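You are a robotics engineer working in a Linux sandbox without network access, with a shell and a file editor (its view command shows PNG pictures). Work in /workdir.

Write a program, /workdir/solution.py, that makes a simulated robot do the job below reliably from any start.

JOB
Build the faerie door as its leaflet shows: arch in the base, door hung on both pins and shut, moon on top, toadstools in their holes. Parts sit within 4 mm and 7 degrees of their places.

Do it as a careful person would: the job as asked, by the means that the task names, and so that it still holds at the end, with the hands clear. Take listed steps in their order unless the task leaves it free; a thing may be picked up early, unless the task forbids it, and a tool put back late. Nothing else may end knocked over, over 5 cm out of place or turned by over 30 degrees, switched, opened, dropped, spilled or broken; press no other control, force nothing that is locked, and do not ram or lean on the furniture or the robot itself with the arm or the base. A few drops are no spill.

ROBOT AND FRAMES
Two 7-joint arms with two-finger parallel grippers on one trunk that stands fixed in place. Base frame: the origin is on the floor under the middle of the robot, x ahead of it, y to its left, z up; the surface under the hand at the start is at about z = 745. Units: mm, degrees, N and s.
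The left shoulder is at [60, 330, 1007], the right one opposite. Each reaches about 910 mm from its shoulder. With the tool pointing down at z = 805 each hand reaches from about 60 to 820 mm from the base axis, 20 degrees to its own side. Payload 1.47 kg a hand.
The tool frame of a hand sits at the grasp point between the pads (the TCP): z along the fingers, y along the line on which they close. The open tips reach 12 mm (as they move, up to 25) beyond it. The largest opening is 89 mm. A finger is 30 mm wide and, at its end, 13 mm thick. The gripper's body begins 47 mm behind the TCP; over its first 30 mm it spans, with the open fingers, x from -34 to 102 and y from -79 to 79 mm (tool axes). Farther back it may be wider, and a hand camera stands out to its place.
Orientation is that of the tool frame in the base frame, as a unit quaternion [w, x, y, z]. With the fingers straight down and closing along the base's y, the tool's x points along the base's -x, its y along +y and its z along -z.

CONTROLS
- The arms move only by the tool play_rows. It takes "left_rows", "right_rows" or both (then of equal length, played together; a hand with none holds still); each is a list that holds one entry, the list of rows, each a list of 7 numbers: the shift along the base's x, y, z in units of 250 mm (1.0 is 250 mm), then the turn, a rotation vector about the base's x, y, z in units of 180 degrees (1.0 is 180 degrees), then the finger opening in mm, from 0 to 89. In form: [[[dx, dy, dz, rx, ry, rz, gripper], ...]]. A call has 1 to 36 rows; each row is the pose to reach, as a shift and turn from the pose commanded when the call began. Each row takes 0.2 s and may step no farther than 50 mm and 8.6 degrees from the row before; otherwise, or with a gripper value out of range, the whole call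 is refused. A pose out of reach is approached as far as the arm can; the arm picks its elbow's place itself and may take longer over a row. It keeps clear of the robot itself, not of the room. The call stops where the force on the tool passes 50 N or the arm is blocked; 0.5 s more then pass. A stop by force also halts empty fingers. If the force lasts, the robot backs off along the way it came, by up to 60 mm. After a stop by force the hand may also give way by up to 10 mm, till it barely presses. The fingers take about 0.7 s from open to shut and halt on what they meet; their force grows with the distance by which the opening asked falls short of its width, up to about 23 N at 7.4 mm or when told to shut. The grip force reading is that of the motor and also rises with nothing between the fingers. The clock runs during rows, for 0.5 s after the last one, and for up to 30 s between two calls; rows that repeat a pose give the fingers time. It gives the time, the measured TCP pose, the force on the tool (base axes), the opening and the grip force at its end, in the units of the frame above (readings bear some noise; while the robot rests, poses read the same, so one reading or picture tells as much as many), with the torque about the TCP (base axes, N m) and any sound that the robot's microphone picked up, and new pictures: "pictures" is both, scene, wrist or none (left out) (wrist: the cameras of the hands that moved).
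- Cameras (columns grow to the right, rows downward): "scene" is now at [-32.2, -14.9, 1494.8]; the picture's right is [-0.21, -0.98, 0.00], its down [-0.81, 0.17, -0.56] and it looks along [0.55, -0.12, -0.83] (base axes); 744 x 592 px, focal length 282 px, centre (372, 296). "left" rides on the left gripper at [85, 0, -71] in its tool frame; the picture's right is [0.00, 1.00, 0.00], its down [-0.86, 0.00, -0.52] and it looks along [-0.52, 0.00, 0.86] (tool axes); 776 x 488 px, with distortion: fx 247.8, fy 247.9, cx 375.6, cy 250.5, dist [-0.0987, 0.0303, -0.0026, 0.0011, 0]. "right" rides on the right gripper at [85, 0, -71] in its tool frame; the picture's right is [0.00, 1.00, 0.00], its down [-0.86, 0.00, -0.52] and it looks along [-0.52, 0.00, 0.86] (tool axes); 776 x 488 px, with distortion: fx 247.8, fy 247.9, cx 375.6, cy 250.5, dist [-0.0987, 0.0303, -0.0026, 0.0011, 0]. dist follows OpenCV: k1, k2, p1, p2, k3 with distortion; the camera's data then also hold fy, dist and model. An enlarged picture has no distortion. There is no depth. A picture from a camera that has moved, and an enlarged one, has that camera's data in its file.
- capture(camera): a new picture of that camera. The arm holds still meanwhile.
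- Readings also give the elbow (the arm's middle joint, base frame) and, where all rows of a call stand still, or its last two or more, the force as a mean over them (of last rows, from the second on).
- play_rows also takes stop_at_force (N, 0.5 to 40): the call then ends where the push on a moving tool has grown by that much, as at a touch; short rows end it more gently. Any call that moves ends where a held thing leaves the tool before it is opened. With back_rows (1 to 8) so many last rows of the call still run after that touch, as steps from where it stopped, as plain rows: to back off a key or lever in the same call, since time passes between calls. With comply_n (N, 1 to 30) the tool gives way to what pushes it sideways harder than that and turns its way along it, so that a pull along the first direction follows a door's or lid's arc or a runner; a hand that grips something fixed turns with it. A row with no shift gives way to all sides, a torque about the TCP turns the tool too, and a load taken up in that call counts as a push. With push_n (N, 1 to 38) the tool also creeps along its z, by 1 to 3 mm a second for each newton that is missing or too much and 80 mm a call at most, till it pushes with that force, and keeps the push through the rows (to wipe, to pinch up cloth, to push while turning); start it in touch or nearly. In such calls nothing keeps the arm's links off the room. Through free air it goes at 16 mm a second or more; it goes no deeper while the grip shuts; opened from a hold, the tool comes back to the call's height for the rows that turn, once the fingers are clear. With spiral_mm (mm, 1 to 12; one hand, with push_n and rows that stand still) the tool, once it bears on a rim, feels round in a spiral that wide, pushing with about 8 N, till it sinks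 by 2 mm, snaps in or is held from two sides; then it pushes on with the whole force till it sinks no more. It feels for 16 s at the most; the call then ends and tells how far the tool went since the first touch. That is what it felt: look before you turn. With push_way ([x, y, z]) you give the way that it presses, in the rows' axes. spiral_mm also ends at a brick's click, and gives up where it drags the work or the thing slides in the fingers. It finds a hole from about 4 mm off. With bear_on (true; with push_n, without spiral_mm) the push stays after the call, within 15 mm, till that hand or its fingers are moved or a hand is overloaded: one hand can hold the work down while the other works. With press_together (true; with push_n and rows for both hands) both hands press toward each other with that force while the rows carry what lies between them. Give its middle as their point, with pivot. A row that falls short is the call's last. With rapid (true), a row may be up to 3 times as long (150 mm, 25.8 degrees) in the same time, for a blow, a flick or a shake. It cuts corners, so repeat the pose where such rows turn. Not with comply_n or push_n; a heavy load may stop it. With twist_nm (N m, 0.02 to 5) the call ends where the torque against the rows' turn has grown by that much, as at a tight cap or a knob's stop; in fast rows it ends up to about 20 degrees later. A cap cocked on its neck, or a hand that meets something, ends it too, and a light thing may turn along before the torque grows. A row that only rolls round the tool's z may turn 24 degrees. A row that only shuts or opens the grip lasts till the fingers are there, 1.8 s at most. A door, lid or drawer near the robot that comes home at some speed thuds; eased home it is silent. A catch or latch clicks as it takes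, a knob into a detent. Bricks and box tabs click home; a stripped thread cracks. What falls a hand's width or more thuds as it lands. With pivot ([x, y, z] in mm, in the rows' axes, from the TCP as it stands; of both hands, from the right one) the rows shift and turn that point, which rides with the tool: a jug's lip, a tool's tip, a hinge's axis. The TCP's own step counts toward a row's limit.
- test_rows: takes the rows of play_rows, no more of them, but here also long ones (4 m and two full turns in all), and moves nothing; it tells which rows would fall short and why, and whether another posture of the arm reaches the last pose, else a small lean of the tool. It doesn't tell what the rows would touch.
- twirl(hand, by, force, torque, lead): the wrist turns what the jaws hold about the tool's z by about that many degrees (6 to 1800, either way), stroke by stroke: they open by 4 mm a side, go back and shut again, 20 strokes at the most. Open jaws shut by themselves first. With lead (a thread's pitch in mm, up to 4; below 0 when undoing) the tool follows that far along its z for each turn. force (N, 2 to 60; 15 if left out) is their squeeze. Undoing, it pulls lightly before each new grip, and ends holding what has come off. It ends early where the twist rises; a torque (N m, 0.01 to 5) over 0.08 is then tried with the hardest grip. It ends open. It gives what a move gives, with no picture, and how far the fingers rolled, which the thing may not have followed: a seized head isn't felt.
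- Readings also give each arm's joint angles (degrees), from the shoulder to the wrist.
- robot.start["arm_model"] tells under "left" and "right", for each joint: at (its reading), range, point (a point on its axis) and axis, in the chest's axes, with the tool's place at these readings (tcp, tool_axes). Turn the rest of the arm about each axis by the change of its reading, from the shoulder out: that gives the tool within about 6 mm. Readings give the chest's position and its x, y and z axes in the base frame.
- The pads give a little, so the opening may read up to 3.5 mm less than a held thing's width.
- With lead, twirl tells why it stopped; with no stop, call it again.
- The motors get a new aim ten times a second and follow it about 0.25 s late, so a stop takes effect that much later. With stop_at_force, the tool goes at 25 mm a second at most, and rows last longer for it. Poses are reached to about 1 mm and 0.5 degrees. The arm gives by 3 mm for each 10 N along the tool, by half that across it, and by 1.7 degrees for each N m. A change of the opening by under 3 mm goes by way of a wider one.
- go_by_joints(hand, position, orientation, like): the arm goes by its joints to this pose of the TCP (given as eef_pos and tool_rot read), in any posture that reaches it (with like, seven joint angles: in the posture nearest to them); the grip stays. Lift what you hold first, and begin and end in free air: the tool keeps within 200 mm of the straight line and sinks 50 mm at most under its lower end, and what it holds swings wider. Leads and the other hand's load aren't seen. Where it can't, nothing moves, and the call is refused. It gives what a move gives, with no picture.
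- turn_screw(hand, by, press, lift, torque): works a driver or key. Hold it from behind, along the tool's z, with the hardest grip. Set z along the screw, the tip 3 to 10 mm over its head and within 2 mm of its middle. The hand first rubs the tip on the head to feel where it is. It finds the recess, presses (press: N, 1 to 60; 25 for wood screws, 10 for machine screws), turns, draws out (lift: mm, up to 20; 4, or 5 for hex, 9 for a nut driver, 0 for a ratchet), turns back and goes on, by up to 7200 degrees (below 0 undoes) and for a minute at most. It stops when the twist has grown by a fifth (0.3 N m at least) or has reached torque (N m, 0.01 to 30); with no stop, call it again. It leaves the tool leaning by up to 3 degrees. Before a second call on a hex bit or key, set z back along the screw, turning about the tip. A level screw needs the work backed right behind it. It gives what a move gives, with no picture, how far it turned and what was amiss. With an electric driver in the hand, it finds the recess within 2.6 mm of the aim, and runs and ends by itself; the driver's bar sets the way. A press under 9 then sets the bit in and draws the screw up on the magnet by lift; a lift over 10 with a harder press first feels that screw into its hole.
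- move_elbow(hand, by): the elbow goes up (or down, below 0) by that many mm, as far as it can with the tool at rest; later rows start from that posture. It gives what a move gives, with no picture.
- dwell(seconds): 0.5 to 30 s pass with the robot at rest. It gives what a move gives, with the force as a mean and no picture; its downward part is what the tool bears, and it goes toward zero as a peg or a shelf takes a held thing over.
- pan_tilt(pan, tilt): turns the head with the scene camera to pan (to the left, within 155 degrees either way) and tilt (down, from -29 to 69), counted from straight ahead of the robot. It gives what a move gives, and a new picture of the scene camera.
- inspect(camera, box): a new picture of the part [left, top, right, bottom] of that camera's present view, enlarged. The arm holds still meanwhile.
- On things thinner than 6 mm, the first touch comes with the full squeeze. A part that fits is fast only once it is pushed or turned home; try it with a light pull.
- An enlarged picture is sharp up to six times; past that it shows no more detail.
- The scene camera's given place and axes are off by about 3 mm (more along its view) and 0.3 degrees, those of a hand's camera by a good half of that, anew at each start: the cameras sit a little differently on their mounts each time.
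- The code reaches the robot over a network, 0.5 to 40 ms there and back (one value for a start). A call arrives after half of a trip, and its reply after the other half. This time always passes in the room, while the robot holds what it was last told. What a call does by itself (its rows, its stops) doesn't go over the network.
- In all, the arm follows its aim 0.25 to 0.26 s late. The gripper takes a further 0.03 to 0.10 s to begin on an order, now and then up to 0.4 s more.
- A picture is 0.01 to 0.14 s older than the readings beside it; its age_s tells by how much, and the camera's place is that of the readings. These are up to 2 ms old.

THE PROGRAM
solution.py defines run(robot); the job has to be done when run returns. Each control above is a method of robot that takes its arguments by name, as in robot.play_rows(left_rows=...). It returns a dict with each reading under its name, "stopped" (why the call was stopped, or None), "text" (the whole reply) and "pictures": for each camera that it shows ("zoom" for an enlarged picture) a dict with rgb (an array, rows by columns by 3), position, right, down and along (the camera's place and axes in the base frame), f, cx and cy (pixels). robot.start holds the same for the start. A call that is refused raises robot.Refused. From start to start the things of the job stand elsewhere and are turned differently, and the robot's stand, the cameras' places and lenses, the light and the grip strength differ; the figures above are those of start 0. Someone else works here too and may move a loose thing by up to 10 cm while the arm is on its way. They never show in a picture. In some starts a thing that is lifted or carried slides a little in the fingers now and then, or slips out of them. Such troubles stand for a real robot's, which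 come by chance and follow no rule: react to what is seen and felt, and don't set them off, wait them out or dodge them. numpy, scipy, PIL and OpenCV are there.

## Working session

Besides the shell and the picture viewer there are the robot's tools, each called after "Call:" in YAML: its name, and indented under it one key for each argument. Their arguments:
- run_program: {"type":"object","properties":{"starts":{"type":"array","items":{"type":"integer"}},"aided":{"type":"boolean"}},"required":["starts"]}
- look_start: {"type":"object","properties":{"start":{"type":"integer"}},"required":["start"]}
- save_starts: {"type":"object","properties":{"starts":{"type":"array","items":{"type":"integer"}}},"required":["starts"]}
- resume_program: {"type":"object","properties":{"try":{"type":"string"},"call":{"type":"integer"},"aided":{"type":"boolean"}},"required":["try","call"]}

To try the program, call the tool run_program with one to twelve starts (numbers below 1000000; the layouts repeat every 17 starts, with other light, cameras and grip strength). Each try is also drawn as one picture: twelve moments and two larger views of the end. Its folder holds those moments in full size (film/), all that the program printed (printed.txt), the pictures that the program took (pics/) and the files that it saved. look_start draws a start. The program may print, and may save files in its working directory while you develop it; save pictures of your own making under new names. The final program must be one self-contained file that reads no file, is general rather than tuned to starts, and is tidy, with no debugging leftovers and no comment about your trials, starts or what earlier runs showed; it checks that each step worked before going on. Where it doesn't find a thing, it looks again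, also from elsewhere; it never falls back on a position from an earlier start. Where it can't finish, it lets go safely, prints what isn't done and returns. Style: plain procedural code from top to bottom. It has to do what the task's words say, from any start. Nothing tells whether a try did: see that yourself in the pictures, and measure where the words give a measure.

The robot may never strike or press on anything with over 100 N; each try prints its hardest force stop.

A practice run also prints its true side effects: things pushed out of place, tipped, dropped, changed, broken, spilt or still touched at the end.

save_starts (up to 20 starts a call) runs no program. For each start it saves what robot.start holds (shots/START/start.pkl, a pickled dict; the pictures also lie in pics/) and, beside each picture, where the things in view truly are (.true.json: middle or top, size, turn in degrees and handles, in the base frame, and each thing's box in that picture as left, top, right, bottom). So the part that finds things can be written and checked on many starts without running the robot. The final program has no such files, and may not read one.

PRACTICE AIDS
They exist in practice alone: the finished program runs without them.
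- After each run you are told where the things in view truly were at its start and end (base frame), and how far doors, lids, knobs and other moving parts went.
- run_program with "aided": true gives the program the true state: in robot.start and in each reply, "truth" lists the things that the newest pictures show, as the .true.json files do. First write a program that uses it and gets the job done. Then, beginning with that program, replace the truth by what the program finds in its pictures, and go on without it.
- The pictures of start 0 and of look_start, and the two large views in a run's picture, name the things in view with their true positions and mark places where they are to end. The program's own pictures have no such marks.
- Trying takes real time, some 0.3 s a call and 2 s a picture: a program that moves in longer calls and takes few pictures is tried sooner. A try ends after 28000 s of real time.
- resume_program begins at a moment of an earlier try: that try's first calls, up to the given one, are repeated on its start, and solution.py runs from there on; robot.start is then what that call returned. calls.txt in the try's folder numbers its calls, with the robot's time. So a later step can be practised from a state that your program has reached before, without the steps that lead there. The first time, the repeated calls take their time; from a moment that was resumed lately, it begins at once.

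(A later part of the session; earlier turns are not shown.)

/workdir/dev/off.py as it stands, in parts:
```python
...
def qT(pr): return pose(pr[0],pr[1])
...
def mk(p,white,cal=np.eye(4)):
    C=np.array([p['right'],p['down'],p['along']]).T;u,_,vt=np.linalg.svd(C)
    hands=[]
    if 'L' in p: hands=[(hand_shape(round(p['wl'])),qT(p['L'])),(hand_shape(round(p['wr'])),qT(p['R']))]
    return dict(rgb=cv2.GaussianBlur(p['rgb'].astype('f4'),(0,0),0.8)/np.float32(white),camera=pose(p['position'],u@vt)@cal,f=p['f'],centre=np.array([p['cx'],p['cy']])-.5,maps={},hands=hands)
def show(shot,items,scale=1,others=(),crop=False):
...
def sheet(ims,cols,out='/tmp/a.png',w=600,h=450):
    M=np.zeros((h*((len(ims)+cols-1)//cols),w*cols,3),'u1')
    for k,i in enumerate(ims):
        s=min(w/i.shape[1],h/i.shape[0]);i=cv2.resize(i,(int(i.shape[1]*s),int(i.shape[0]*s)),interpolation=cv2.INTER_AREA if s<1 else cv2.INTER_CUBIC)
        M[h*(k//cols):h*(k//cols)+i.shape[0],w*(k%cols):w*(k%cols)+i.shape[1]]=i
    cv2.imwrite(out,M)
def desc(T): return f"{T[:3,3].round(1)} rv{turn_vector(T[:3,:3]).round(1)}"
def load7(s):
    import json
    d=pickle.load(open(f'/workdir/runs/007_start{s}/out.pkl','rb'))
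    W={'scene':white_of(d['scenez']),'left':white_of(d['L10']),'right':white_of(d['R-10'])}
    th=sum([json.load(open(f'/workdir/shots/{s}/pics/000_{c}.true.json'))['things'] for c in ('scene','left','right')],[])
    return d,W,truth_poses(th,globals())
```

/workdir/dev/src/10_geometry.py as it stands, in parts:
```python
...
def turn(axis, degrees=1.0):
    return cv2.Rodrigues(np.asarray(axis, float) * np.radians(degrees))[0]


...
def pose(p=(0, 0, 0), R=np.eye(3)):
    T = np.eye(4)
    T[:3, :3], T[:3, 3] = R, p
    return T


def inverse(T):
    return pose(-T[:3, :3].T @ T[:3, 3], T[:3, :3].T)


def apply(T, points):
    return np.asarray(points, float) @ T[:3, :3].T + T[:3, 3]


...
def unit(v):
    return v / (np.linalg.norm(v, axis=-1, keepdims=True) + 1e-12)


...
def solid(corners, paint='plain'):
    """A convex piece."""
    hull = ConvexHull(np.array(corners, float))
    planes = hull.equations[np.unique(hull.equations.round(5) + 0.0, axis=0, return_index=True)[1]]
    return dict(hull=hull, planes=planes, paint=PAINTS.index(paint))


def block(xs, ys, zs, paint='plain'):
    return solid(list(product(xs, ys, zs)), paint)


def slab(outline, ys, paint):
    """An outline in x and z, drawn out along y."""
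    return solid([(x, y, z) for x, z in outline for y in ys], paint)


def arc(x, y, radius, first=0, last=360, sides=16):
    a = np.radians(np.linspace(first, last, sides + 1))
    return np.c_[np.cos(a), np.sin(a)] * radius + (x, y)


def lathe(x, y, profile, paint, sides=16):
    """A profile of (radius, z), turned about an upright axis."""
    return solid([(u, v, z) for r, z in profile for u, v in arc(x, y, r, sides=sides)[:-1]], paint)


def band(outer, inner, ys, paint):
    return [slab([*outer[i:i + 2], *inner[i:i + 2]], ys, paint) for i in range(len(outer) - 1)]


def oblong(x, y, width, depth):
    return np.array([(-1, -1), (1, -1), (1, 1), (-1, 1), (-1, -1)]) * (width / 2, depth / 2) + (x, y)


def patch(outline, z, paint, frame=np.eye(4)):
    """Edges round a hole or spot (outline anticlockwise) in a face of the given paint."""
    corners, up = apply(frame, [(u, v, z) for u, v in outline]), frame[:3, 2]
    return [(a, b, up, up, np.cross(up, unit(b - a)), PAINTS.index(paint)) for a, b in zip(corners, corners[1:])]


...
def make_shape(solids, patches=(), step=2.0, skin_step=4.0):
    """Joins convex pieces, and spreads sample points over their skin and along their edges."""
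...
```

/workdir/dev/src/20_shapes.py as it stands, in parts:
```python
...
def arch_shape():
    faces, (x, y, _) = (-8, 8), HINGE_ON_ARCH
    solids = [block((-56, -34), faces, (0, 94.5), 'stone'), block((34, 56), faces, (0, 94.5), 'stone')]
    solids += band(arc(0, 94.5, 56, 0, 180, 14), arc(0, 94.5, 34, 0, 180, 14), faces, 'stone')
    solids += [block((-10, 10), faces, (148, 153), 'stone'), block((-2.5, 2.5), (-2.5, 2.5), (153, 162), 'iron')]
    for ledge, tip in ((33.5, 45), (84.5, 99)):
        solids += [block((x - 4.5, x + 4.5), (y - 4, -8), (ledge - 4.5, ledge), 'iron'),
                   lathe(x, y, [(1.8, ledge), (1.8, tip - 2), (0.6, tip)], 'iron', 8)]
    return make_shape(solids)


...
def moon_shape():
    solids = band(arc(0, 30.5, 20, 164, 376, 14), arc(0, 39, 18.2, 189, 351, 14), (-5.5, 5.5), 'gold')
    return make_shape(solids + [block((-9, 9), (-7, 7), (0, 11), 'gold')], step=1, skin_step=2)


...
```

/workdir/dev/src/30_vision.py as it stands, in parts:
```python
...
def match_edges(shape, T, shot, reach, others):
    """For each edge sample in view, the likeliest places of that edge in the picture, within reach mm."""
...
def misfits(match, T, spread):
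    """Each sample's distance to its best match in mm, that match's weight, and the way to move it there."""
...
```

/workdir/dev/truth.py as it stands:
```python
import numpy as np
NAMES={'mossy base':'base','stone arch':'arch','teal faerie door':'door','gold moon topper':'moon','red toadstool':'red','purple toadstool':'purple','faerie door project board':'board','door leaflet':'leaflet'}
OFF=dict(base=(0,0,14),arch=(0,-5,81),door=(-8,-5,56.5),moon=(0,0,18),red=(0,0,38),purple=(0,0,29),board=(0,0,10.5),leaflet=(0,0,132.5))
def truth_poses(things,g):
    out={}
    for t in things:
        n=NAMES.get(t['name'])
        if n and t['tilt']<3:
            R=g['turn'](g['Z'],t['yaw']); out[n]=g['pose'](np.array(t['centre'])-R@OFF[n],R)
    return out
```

View /tmp/a.png

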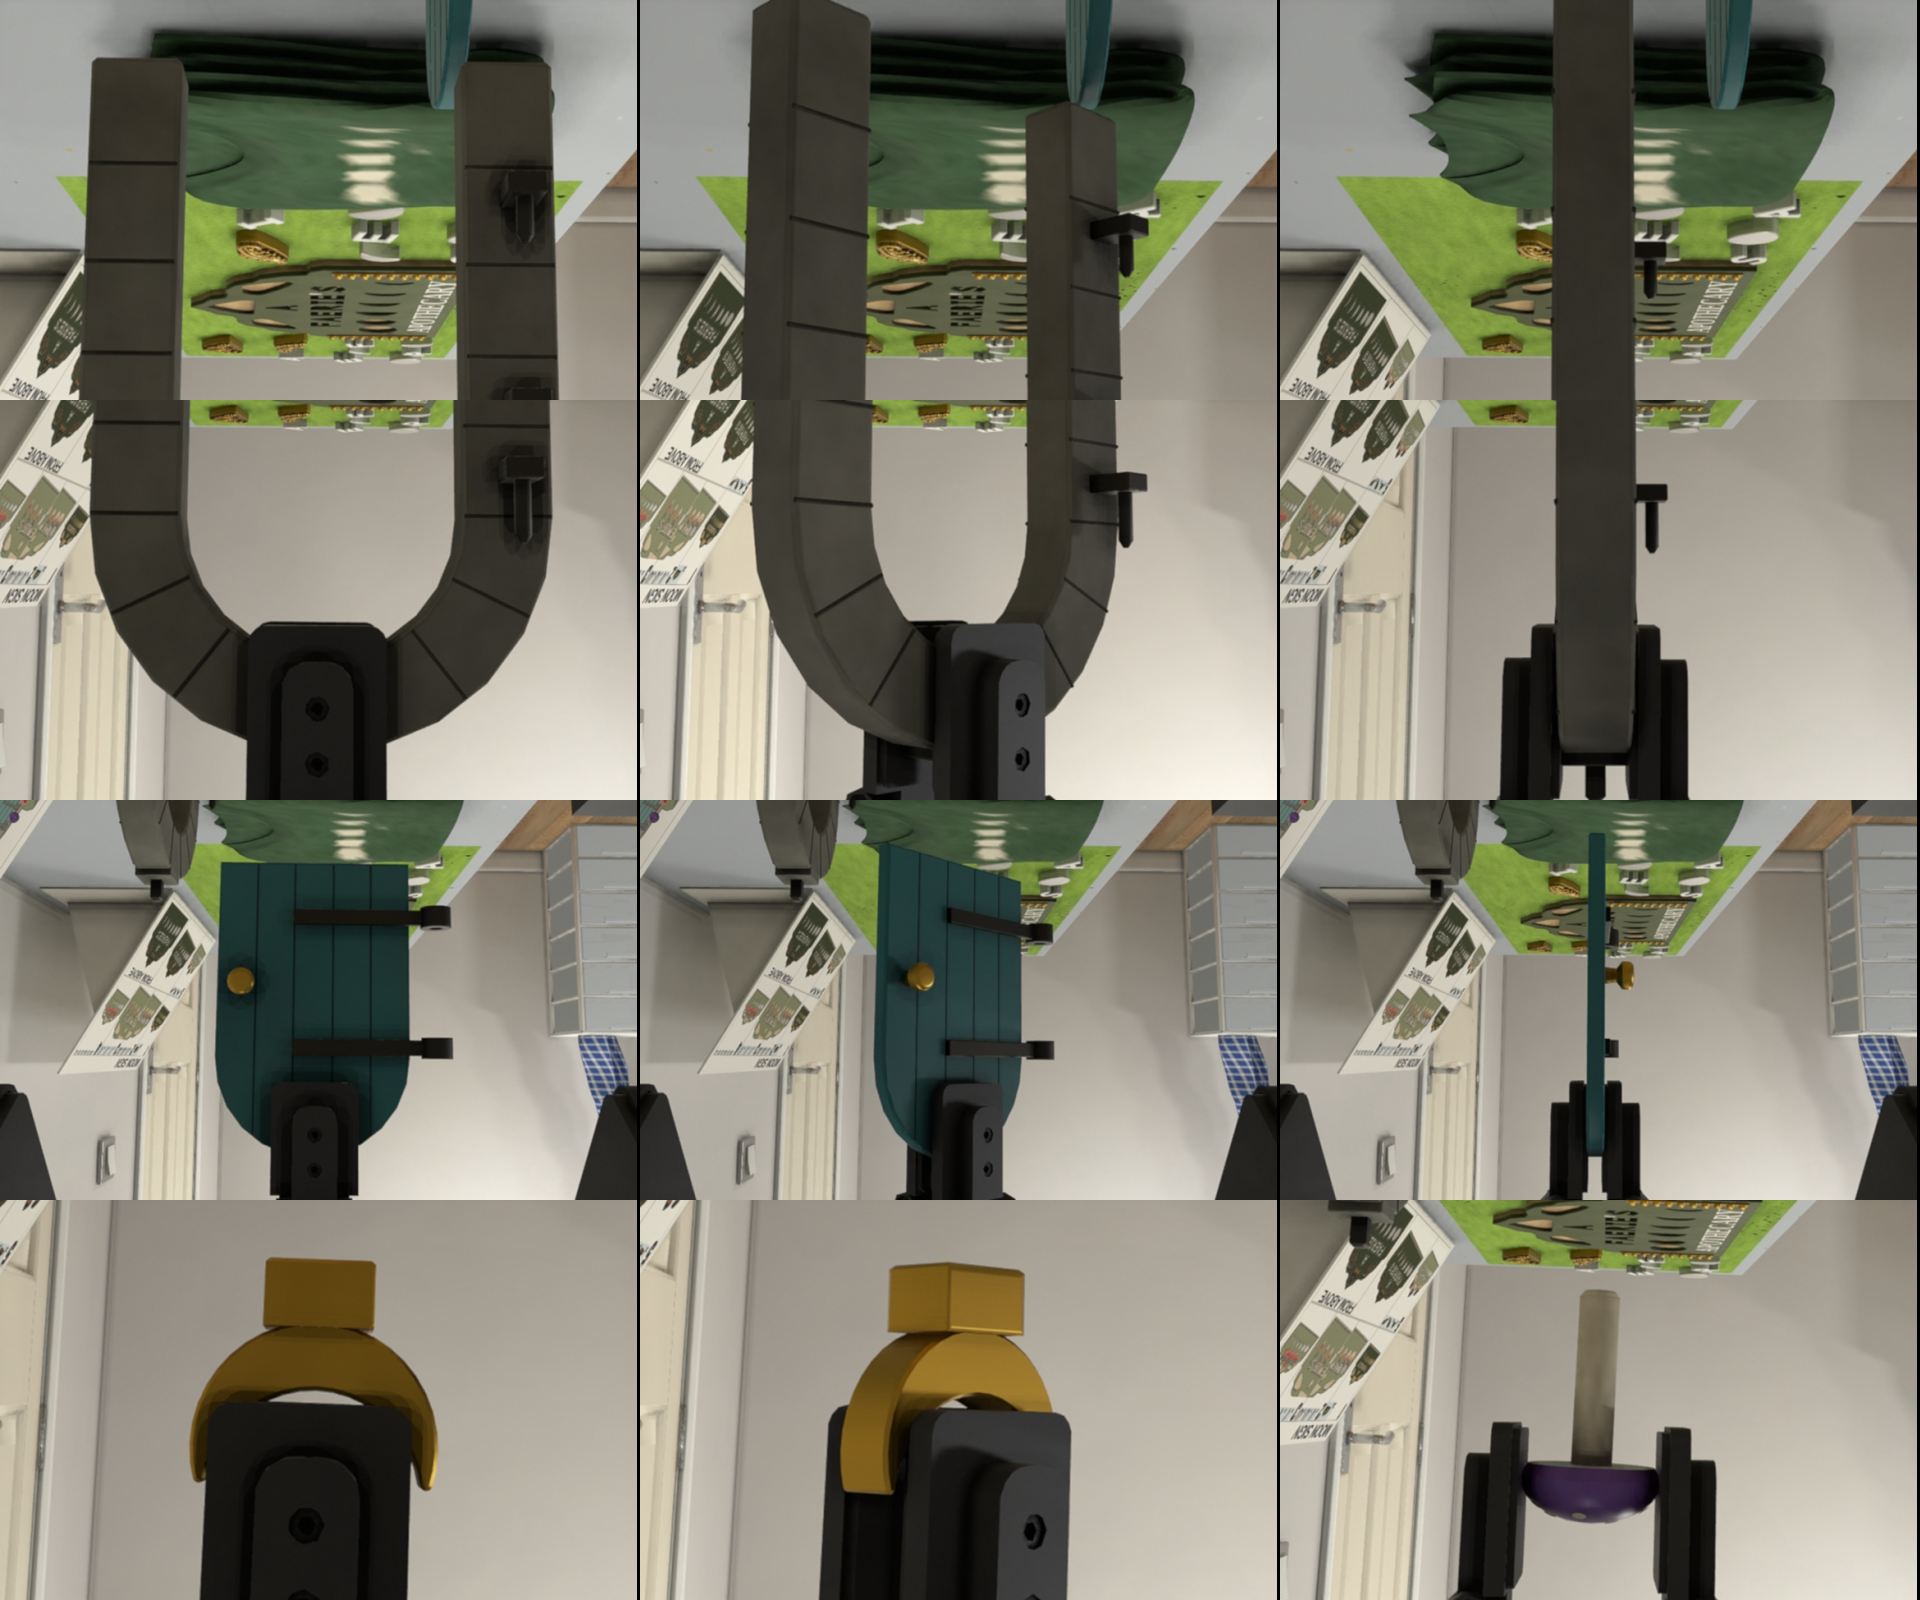

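```bash
cd /workdir && python3 - <<'E'
exec(open('dev/off.py').read())
d,W,TT=load7(15);d5,_,_=load7(5);d6,_,_=load7(6)
print([(k,round(v['f'])) for k,v in d.items()])
sheet([x['rgb'][...,::-1] for x in (d['Rbase-120'],d5['Rbase-240'],d5['Rtopper-10'],d5['Rtopper-190'],d6['Rtopper-100'],d6['Rred-10'])],2,w=900,h=560)
E
```

```text
[('scene', 336), ('scenez', 782), ('scenez2', 1659), ('L10', 390), ('Lw10', 248), ('L90', 390), ('Lw90', 248), ('L180', 390), ('Lw180', 248), ('Larch0', 522), ('Larch1', 518), ('Ldoor0', 826), ('Ldoor1', 830), ('R-10', 390), ('R-90', 390), ('R-180', 390), ('Rbase-10', 652), ('Rbase-120', 652), ('Rbase-240', 653), ('Rtopper-10', 1155), ('Rtopper-100', 1155), ('Rtopper-190', 1154), ('Rred-10', 1155), ('Rpurple-10', 1155), ('Rpurple-100', 1161), ('Rpurple-190', 1154)]
```

View /tmp/a.png

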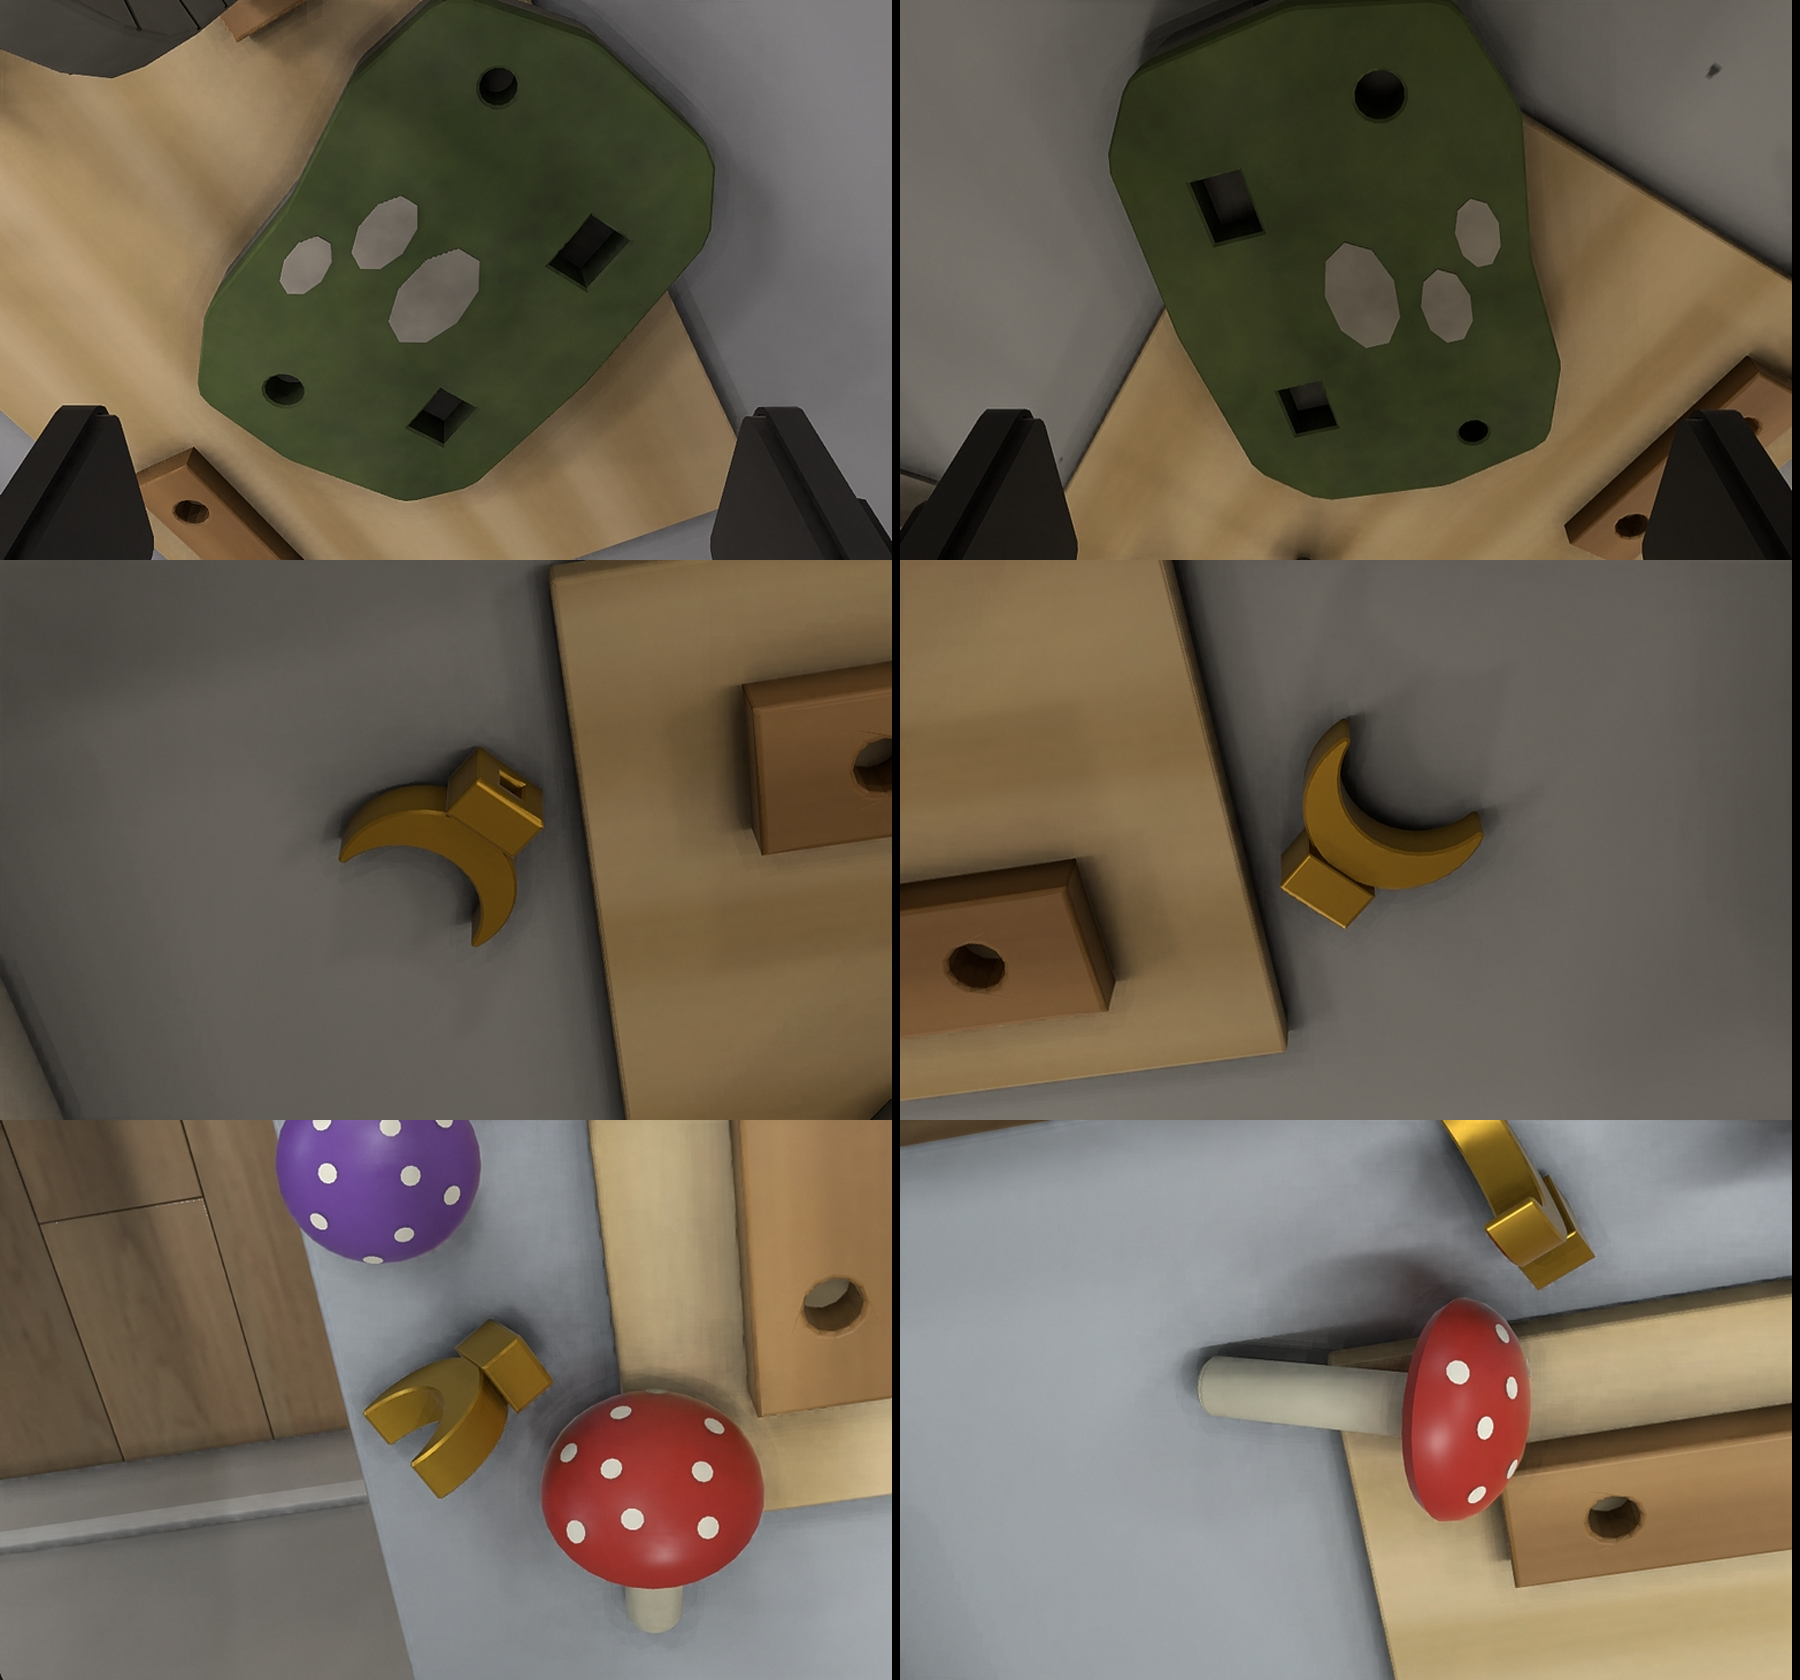

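```bash
cd /workdir && python3 - <<'E'
p='dev/src/10_geometry.py';s=open(p).read()
a=s.index('def band(');b=s.index('def oblong(')
s=s[:a]+'''def band(outer, inner, half, bevel, paint):
    """The strip between two lines in x and z, 2 * half thick, with bevelled edges."""
    sections = [[(x, side * y, z) for p, q in (ends, ends[::-1]) for side in (-1, 1)
                 for (x, z), y in ((p, half - bevel), (p + bevel * unit(q - p), half))]
                for ends in np.stack([outer, inner], axis=1)]
    return [solid(a + b, paint) for a, b in zip(sections, sections[1:])]


'''+s[b:]
s=s.replace("planes = hull.equations[np.unique(hull.equations.round(5) + 0.0, axis=0, return_index=True)[1]]","planes = hull.equations[np.unique(hull.equations.round(3) + 0.0, axis=0, return_index=True)[1]]")
open(p,'w').write(s)
E
cat > dev/tpl.py <<'E'
FACING_FRONT = pose(R=turn(X, 90))
def arch_shape():
    x, y, spring, w = V(-48), V(-14), V(94.5), V(4.5)
    outer, inner = ([(r, 0), *arc(0, spring, r, 0, 180, 14), (-r, 0)] for r in (56, V(34)))
    solids = band(outer, inner, V(8), V(1.2), 'stone')
    top,peg=V(153),V(2.5)
    k=V(10);kk=V(8)
    solids += [block((-k, k), (-kk, kk), (148, top), 'stone'), block((-peg, peg), (-peg, peg), (top, V(162)), 'iron')]
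    r,front,thick=V(1.8),V(4),V(4.5)
    for ledge, tip in ((V(33.5), V(45)), (V(84.5), V(99))):
        solids += [block((x - w, x + w), (y - front, -8), (ledge - thick, ledge), 'iron'),
                   lathe(x, y, [(r, ledge), (r, tip - 2), (0.6, tip)], 'iron', 8)]
    return make_shape(solids,step=1)
def door_shape():
    x, y, h = V(-47), V(-2.5), V(3)
    solids = [slab([(-37, 0), (37, 0), *arc(0, V(76), 37, 0, 180, 12)], (-h, h), 'teal')]
    patches = []
    ro,ri,hh,end,sh,sy=V(5.5),V(2.7),V(4),V(8),V(3),V(-4.6)
    for z in (V(21.5), V(72.5)):
        solids += [block((x + 4, end), (sy, -3), (z - sh, z + sh), 'iron'),
                   lathe(x, y, [(ro, z - hh), (ro, z + hh)], 'iron')]
        patches += patch(arc(x, y, ri), z + hh, 'iron')
    r=V(5.2)
    knob = lathe(V(28), V(46.5), [(r, V(9)), (r, V(12)), (3, V(13))], 'gold', 12)
    solids.append(solid(apply(FACING_FRONT, knob['hull'].points), 'gold'))
    return make_shape(solids, patches, step=1, skin_step=3)
def moon_shape():
    a,b=V(16),V(9)
    solids = band(arc(0, V(30.5), V(20), 180-a, 360+a, 14), arc(0, V(39), V(18.2), 180+b, 360-b, 14), V(5.5), V(0.6), 'gold')
    w,d=V(9),V(7)
    return make_shape(solids + [block((-w, w), (-d, d), (0, V(11)), 'gold')], step=0.7, skin_step=2)
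def toadstool_shape(paint, radius, under, stem, neck, rim, top):
    cap = [(under, neck)] + [(r, z) for r, z in arc(0, rim, (radius, top - rim), 0, 78, 6)]
    return make_shape([lathe(0, 0, cap + [(0.1, top)], paint, 24),
                       lathe(0, 0, [(stem - 0.8, 0), (stem, 0.8), (stem, neck)], 'cream', 12)], step=1,skin_step=2.5)
def red_shape(): return toadstool_shape('red', 24, V(22.3), V(7), V(59), V(63), V(76))
def purple_shape(): return toadstool_shape('purple', 18, V(16.7), V(5.2), V(45), V(48.3), V(58))
def base_shape():
    front, back = (V(0), V(-61.5)), (V(0), V(67.5))
    left = [front, (V(-49), V(-65)), (V(-81), V(-57)), (V(-88), V(-50)), (V(-100), V(-10)), (V(-95.5), V(38)), (V(-90), V(47)), (V(-69), V(63)), back]
    right = [front, (V(51), V(-67)), (V(86), V(-54)), (V(91), V(-48)), (V(100.5), V(-8)), (V(96), V(40)), (V(93), V(47)), (V(70), V(62.5)), back]
    mid,inset,drop,low=V(12),V(0.985,0.01),V(26.5),V(1.0,0.01)
    solids = [solid([(k*x, k*y, z) for x, y in half for k,z in ((1,mid), (1,drop), (inset,28))], 'moss') for half in (left, right)]
    solids += [solid([(low*x, low*y, z) for x, y in half for z in (0, mid)]) for half in (left, right)]
    w,d=V(24.5),V(18.5)
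    holes = [oblong(-45, 32, w, d), oblong(45, 32, w, d), arc(V(-73), V(-28), V(6.3)), arc(V(69), V(-27), V(8.1))]
    stones = [arc(V(0), V(-3), (V(23), V(13)), sides=9), arc(V(-11.5), V(-31), (V(16.5), V(9)), sides=9), arc(V(14.5), V(-47), (V(13.5), V(7.7)), sides=9)]
    hz,sz=V(27.5),V(28.3)
    patches = [e for hole in holes for e in patch(hole, hz, 'moss')]
    patches += [e for stone in stones for e in patch(stone, sz, 'moss')]
    return make_shape(solids, patches, step=1.5, skin_step=8)
def board_shape():
    h=V(21)
    solids = [block((-230, 230), (-140, 140), (0, 9), 'wood'), block((V(-198), V(-62)), (V(53), V(87)), (9, h), 'wood'),
              block((V(-160), V(-100)), (V(-52), V(-43)), (9, h), 'wood'), block((V(-160), V(-100)), (V(-36), V(-27)), (9, h), 'wood'),
              block((V(75), V(195)), (V(-108), V(-76)), (9, h), 'wood')]
    holes = [arc(V(100), V(-92), V(8)), arc(V(170), V(-92), V(6.2))]
    return make_shape(solids, [e for hole in holes for e in patch(hole, h, 'wood')], step=3, skin_step=16)
E
cat > dev/bundle.py <<'E'
"""fit model dimensions.  groups: list of dict(name, T, shots, cam key, others)"""
import re
from scipy.spatial import cKDTree
def template(name):
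    src=open('/workdir/dev/tpl.py').read()
    ms=list(re.finditer(r'V\((-?[\d.]+)(?:,([\d.]+))?\)',src))
    a=src.index(f'def {name}_shape');b=src.find('\ndef ',a+1);b=len(src) if b<0 else b
    idx=[i for i,m in enumerate(ms) if a<m.start()<b]
    def text(vals,fmt):
        out=src
        for i in reversed(range(len(ms))):
            m=ms[i];v=vals[idx.index(i)] if i in idx else float(m.group(1))
            out=out[:m.start()]+fmt(v,m.group(2))+out[m.end():]
        return out
    def build(vals):
        g=dict(globals());exec(text(vals,lambda v,s:repr(float(v))),g);return g[name+'_shape']()
    return np.array([float(ms[i].group(1)) for i in idx]),np.array([float(ms[i].group(2) or 1) for i in idx]),build,text
def bundle(name,groups,reaches=(4,2.5,1.5,1.2,1,1),save=False,cals=None,others_of=lambda g:g.get('others',())):
    v0,sig,build,text=template(name);v=v0.copy();n=len(v)
    cams=sorted({c for g in groups for c,_ in g['shots']});cal={c:np.zeros(6) for c in cams} if cals is None else cals
    N=n+6*len(groups)+6*len(cams)
    def cshot(c,s): s=dict(s);s['camera']=s['camera']@pose(cal[c][:3],turn(cal[c][3:]));return s
    for it,reach in enumerate(reaches):
        shape=build(v);D=np.zeros((len(shape['edges']),3,n));key=lambda e:np.c_[e[:,:3],]
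        for k in range(n):
            eps=.004*sig[k];e2=build(v+eps*np.eye(n)[k])['edges'];dist,j=cKDTree(key(e2)).query(key(shape['edges']))
            D[:,:,k]=np.where((dist<.025)[:,None],(e2[j,:3]-shape['edges'][:,:3])/eps,0)
        tree=cKDTree(shape['edges'][:,:3]);M=[]
        for gi,g in enumerate(groups):
            for c,s in g['shots']:
                m=match_edges(shape,g['T'],cshot(c,s),reach,others_of(g))
                if m: m['D']=D[tree.query(m['local'])[1]];m['l0']=m['local'].copy();M.append((gi,c,s,m))
        va=v.copy()
        for spread in reach*np.array([.8,.55,.4,.3,.25,.25]):
            H=np.eye(N)*1e-4;b=np.zeros(N);pw=(1e4 if it==0 else 2)/sig**2
            H[:n,:n]+=np.diag(pw);b[:n]-=pw*(v-v0)
            for ci,c in enumerate(cams):
                o=n+6*len(groups)+6*ci;w=10/np.array([1.5,1.5,1.5,.2,.2,.2])**2;H[o:o+6,o:o+6]+=np.diag(w);b[o:o+6]-=w*cal[c]
            res=[]
            for gi,c,s,m in M:
                T=groups[gi]['T'];m['shot']=cshot(c,s);m['local']=m['l0']+m['D']@(v-va)
                miss,w,pts,ways=misfits(m,T,spread);C=m['shot']['camera'];J=np.zeros((len(miss),N))
                J[:,:n]=np.einsum('ni,nik->nk',ways@T[:3,:3],m['D'])
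                J[:,n+6*gi:n+6*gi+6]=np.c_[ways,np.radians(np.cross(pts-T[:3,3],ways))]
                o=n+6*len(groups)+6*cams.index(c);J[:,o:o+6]=np.c_[-ways@C[:3,:3],-np.radians(np.cross(pts-C[:3,3],ways))@C[:3,:3]]
                H+=J.T*w@J/.4**2;b+=J.T*w@miss/.4**2;res.append(np.c_[miss,w])
            st=np.linalg.solve(H,b);v+=st[:n]
            for gi,g in enumerate(groups):
                x=st[n+6*gi:n+6*gi+6];g['T']=pose(g['T'][:3,3]+x[:3],turn(x[3:])@g['T'][:3,:3])
            for ci,c in enumerate(cams): cal[c]=cal[c]+st[n+6*len(groups)+6*ci:][:6]
        r=np.vstack(res)
    print(name,'rms',np.sqrt((r[:,0]**2*r[:,1]).sum()/r[:,1].sum()).round(3),'meanw',r[:,1].mean().round(2))
    sd=np.sqrt(np.diag(np.linalg.inv(H)))[:n]
    print('  '+' '.join(f'{a:g}>{x:.2f}({s:.2f})' for a,x,s in zip(v0,v,sd)))
    print('  cal',{c:x.round(2).tolist() for c,x in cal.items()})
    if save: 
        t=text(v,lambda x,s:f'V({round(x,3 if s else 2):g}'+(f',{s})' if s else ')'));open('/workdir/dev/tpl.py','w').write(t)
    return build(v),cshot,cal
def held_groups(name,prefix,G,starts=(3,14)):
    gs=[]
    for s in starts:
        d=pickle.load(open(f'/workdir/runs/005_start{s}/out.pkl','rb'));shots=[]
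        for k,p in d.items():
            if k.startswith(prefix+'_') and 'own' not in k:
                sh=mk(p,np.array([150.,150,150]));Li=inverse(qT(p['L']));sh['camera']=Li@sh['camera'];sh['hands']=[(h,Li@T) for h,T in sh['hands']]
                shots.append((f'h{s}',sh))
        if shots: gs.append(dict(T=G.copy(),shots=shots))
    return gs
E
python3 - <<'E'
p='/workdir/dev/src/20_shapes.py';s=open(p).read()
s=s.replace("solids += band(arc(0, 94.5, 56, 0, 180, 14), arc(0, 94.5, 34, 0, 180, 14), faces, 'stone')","solids += band(arc(0, 94.5, 56, 0, 180, 14), arc(0, 94.5, 34, 0, 180, 14), 8,1, 'stone')").replace("(-5.5, 5.5), 'gold')","5.5,.6, 'gold')")
open(p,'w').write(s)
E
cat > /tmp/t.py <<'E'
exec(open('/workdir/dev/off.py').read());exec(open('/workdir/dev/bundle.py').read())
DOWN=np.diag([-1.,1,-1])
L={s:load7(s) for s in (5,6,15)}
gs=[dict(T=TT['base'],shots=[(f'R{s}',mk(d[k],W['right'])) for k in d if k.startswith('Rbase') or k.startswith('R-')]) for s,(d,W,TT) in L.items()]
shape,cs,cal=bundle('base',gs)
ims=[show(cs(*gs[i]['shots'][j]),[(shape,gs[i]['T'])],2,crop=True) for i,j in ((0,5),(1,3),(2,3),(2,4))]
for g in gs: print(desc(g['T']))
sheet(ims,2,w=950,h=800)
E
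time python3 /tmp/t.py
```

```text
base rms 0.143 meanw 0.51
  0>0.10(0.31) -61.5>-61.81(0.04) 0>0.19(0.35) 67.5>67.98(0.03) -49>-49.72(0.19) -65>-65.78(0.05) -81>-82.58(0.24) -57>-57.20(0.10) -88>-89.07(0.10) -50>-51.47(0.18) -100>-100.74(0.05) -10>-11.61(0.17) -95.5>-96.12(0.06) 38>37.67(0.20) -90>-91.22(0.20) 47>46.21(0.20) -69>-71.03(0.12) 63>62.97(0.05) 51>51.81(0.15) -67>-66.72(0.05) 86>86.59(0.17) -54>-54.04(0.10) 91>91.09(0.10) -48>-47.51(0.30) 100.5>99.90(0.05) -8>-8.01(0.21) 96>94.59(0.08) 40>40.76(0.38) 93>91.95(0.15) 47>47.30(0.17) 70>70.03(0.14) 62.5>63.87(0.05) 12>13.77(0.13) 0.985>0.98(0.01) 26.5>27.30(0.12) 1>1.00(0.00) 24.5>23.24(0.05) 18.5>17.42(0.04) -73>-73.83(0.05) -28>-27.90(0.05) 6.3>5.82(0.02) 69>67.94(0.05) -27>-25.95(0.05) 8.1>7.62(0.03) 0>-0.16(0.04) -3>-1.96(0.03) 23>22.86(0.03) 13>12.71(0.02) -11.5>-12.10(0.05) -31>-29.92(0.03) 16.5>16.12(0.04) 9>8.95(0.02) 14.5>13.89(0.05) -47>-45.89(0.03) 13.5>13.41(0.04) 7.7>7.46(0.03) 27.5>27.28(0.12) 28.3>28.88(0.12)
  cal {'R15': [1.71, 0.53, 0.56, 0.08, 0.12, -0.08], 'R5': [-1.84, 0.39, 0.17, -0.4, -0.09, -0.03], 'R6': [-1.43, -1.09, -0.92, -0.04, -0.16, -0.02]}
[ 508.3 -201.1  756.7] rv[ -0.1  -0.1 -44.4]
[ 625.3 -205.6  750.1] rv[ -0.1   0.  -67.7]
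[490.3 -64.9 754.2] rv[   0.3   -0.1 -154. ]
real	0m37.476s
user	0m52.346s
sys	0m9.588s
```

View /tmp/a.png

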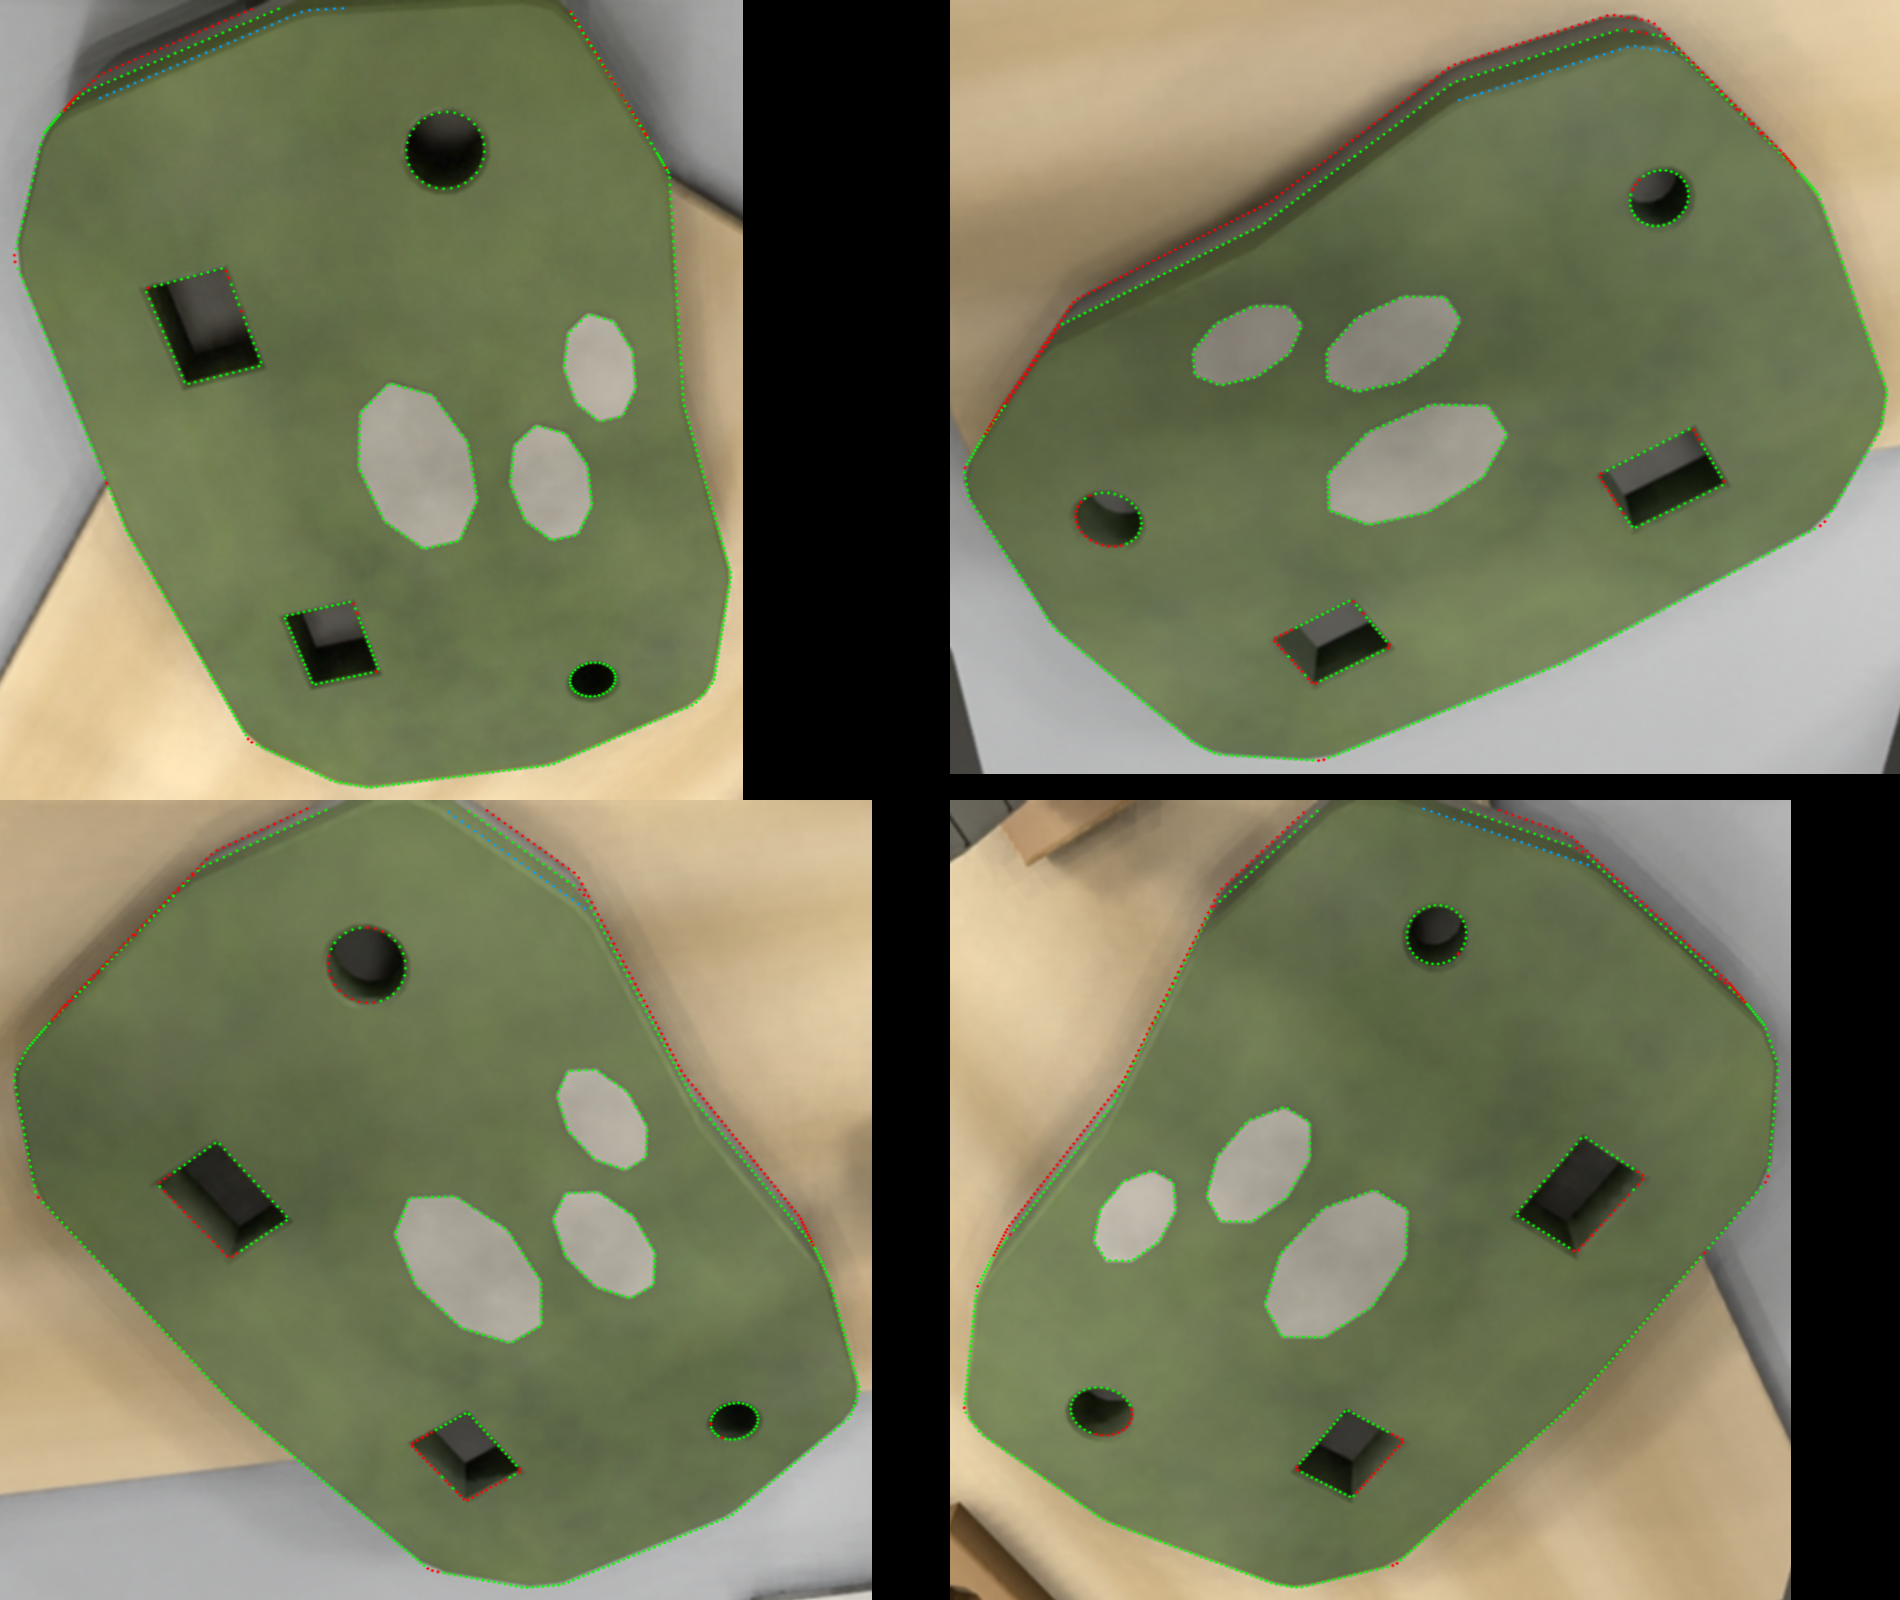

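```bash
cd /workdir && cat > /tmp/t.py <<'E'
exec(open('/workdir/dev/off.py').read());exec(open('/workdir/dev/bundle.py').read())
L={s:load7(s) for s in (5,6,15)}
F=np.diag([1.,-1,-1])
gs=held_groups('arch','arch',pose((0,0,146),F))
shape,cs,cal=bundle('arch',gs,reaches=(8,4,2.5,1.5,1,1))
ims=[show(cs(*gs[i]['shots'][j]),[(shape,gs[i]['T'])],2,crop=True) for i,j in ((0,1),(0,5),(1,8))]
for g in gs: print(desc(g['T']))
gs=held_groups('door','door',pose((0,0,111),F))
shape,cs,cal=bundle('door',gs,reaches=(8,4,2.5,1.5,1,1))
ims+=[show(cs(*gs[i]['shots'][j]),[(shape,gs[i]['T'])],3,crop=True) for i,j in ((0,0),(0,1),(1,2))]
for g in gs: print(desc(g['T']))
gs=held_groups('moon','topper',pose((0,0,48),F))
shape,cs,cal=bundle('moon',gs,reaches=(6,4,2.5,1.5,1,1))
ims+=[show(cs(*gs[i]['shots'][j]),[(shape,gs[i]['T'])],2,crop=True) for i,j in ((0,0),(0,1))]
for g in gs: print(desc(g['T']))
gs=held_groups('purple','purple',pose((0,0,59),F))
shape,cs,cal=bundle('purple',gs,reaches=(6,4,2.5,1.5,1,1))
ims+=[show(cs(*gs[i]['shots'][j]),[(shape,gs[i]['T'])],2,crop=True) for i,j in ((0,0),)]
for g in gs: print(desc(g['T']))
sheet(ims,3,w=640,h=600)
E
time python3 /tmp/t.py
```

```text
arch rms 0.102 meanw 0.56
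  -48>-47.05(0.05) -14>-16.44(0.03) 94.5>94.37(0.04) 4.5>4.38(0.07) 34>34.10(0.01) 8>8.02(0.01) 1.2>1.01(0.02) 153>149.55(0.13) 2.5>2.38(0.06) 10>10.15(0.63) 8>8.27(0.20) 162>161.37(0.17) 1.8>1.83(0.03) 4>4.30(0.06) 4.5>4.31(0.07) 33.5>36.03(0.07) 45>47.13(0.08) 84.5>85.97(0.07) 99>101.27(0.09)
  cal {'h14': [0.68, 0.11, -0.74, -0.1, 0.07, 0.12], 'h3': [2.16, 0.04, -0.08, -0.02, 0.16, -0.12]}
[ -0.7  -1.2 144.1] rv[-179.4   -0.1   -0.1]
[ -0.1  -1.3 145.6] rv[-179.4   -0.    -0.3]
door rms 0.092 meanw 0.48
  -47>-47.19(0.07) -2.5>-4.25(0.08) 3>2.79(0.02) 76>75.99(0.06) 5.5>5.94(0.05) 2.7>2.70(0.71) 4>3.93(0.03) 8>7.93(0.09) 3>2.92(0.03) -4.6>-5.28(0.11) 21.5>21.98(0.04) 72.5>72.07(0.05) 5.2>5.03(0.05) 28>27.16(0.07) 46.5>47.97(0.07) 9>9.21(0.11) 12>11.73(0.15) 13>12.98(0.12)
  cal {'h14': [0.57, -0.15, -1.06, -0.02, 0.07, 0.13], 'h3': [2.15, -0.1, -0.72, -0.01, 0.16, -0.14]}
[  0.8  -0.1 108.8] rv[-179.9    0.1   -0.4]
[ -0.9  -0.5 111.5] rv[-179.6   -0.     0.3]
moon rms 0.07 meanw 0.5
  16>15.72(0.51) 9>8.85(0.49) 30.5>29.76(0.10) 20>20.08(0.06) 39>39.10(0.18) 18.2>18.42(0.15) 5.5>5.49(0.04) 0.6>0.84(0.11) 9>8.95(0.05) 7>6.95(0.05) 11>10.79(0.11)
  cal {'h14': [0.77, -0.01, -0.08, 0.01, 0.06, -0.0], 'h3': [1.85, 0.07, 0.08, -0.0, 0.16, -0.03]}
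[-0.3 -0.8 46.6] rv[-178.7    0.7   -0.3]
[-0.7 -0.1 49.8] rv[-179.1    0.1   -0.3]
purple rms 0.051 meanw 0.36
  16.7>16.68(0.51) 5.2>5.31(0.09) 45>44.69(0.40) 48.3>48.08(0.55) 58>58.61(0.49)
  cal {'h14': [-0.0, -0.0, 0.0, 0.0, 0.0, -0.0], 'h3': [0.0, 0.0, 0.0, -0.0, -0.0, 0.0]}
[-4.3 -2.  57.4] rv[-168.4   61.7   -7.6]
[-5.1 -0.5 61.2] rv[179.2  10.5   1.7]
real	1m9.076s
user	1m15.867s
sys	0m24.628s
```

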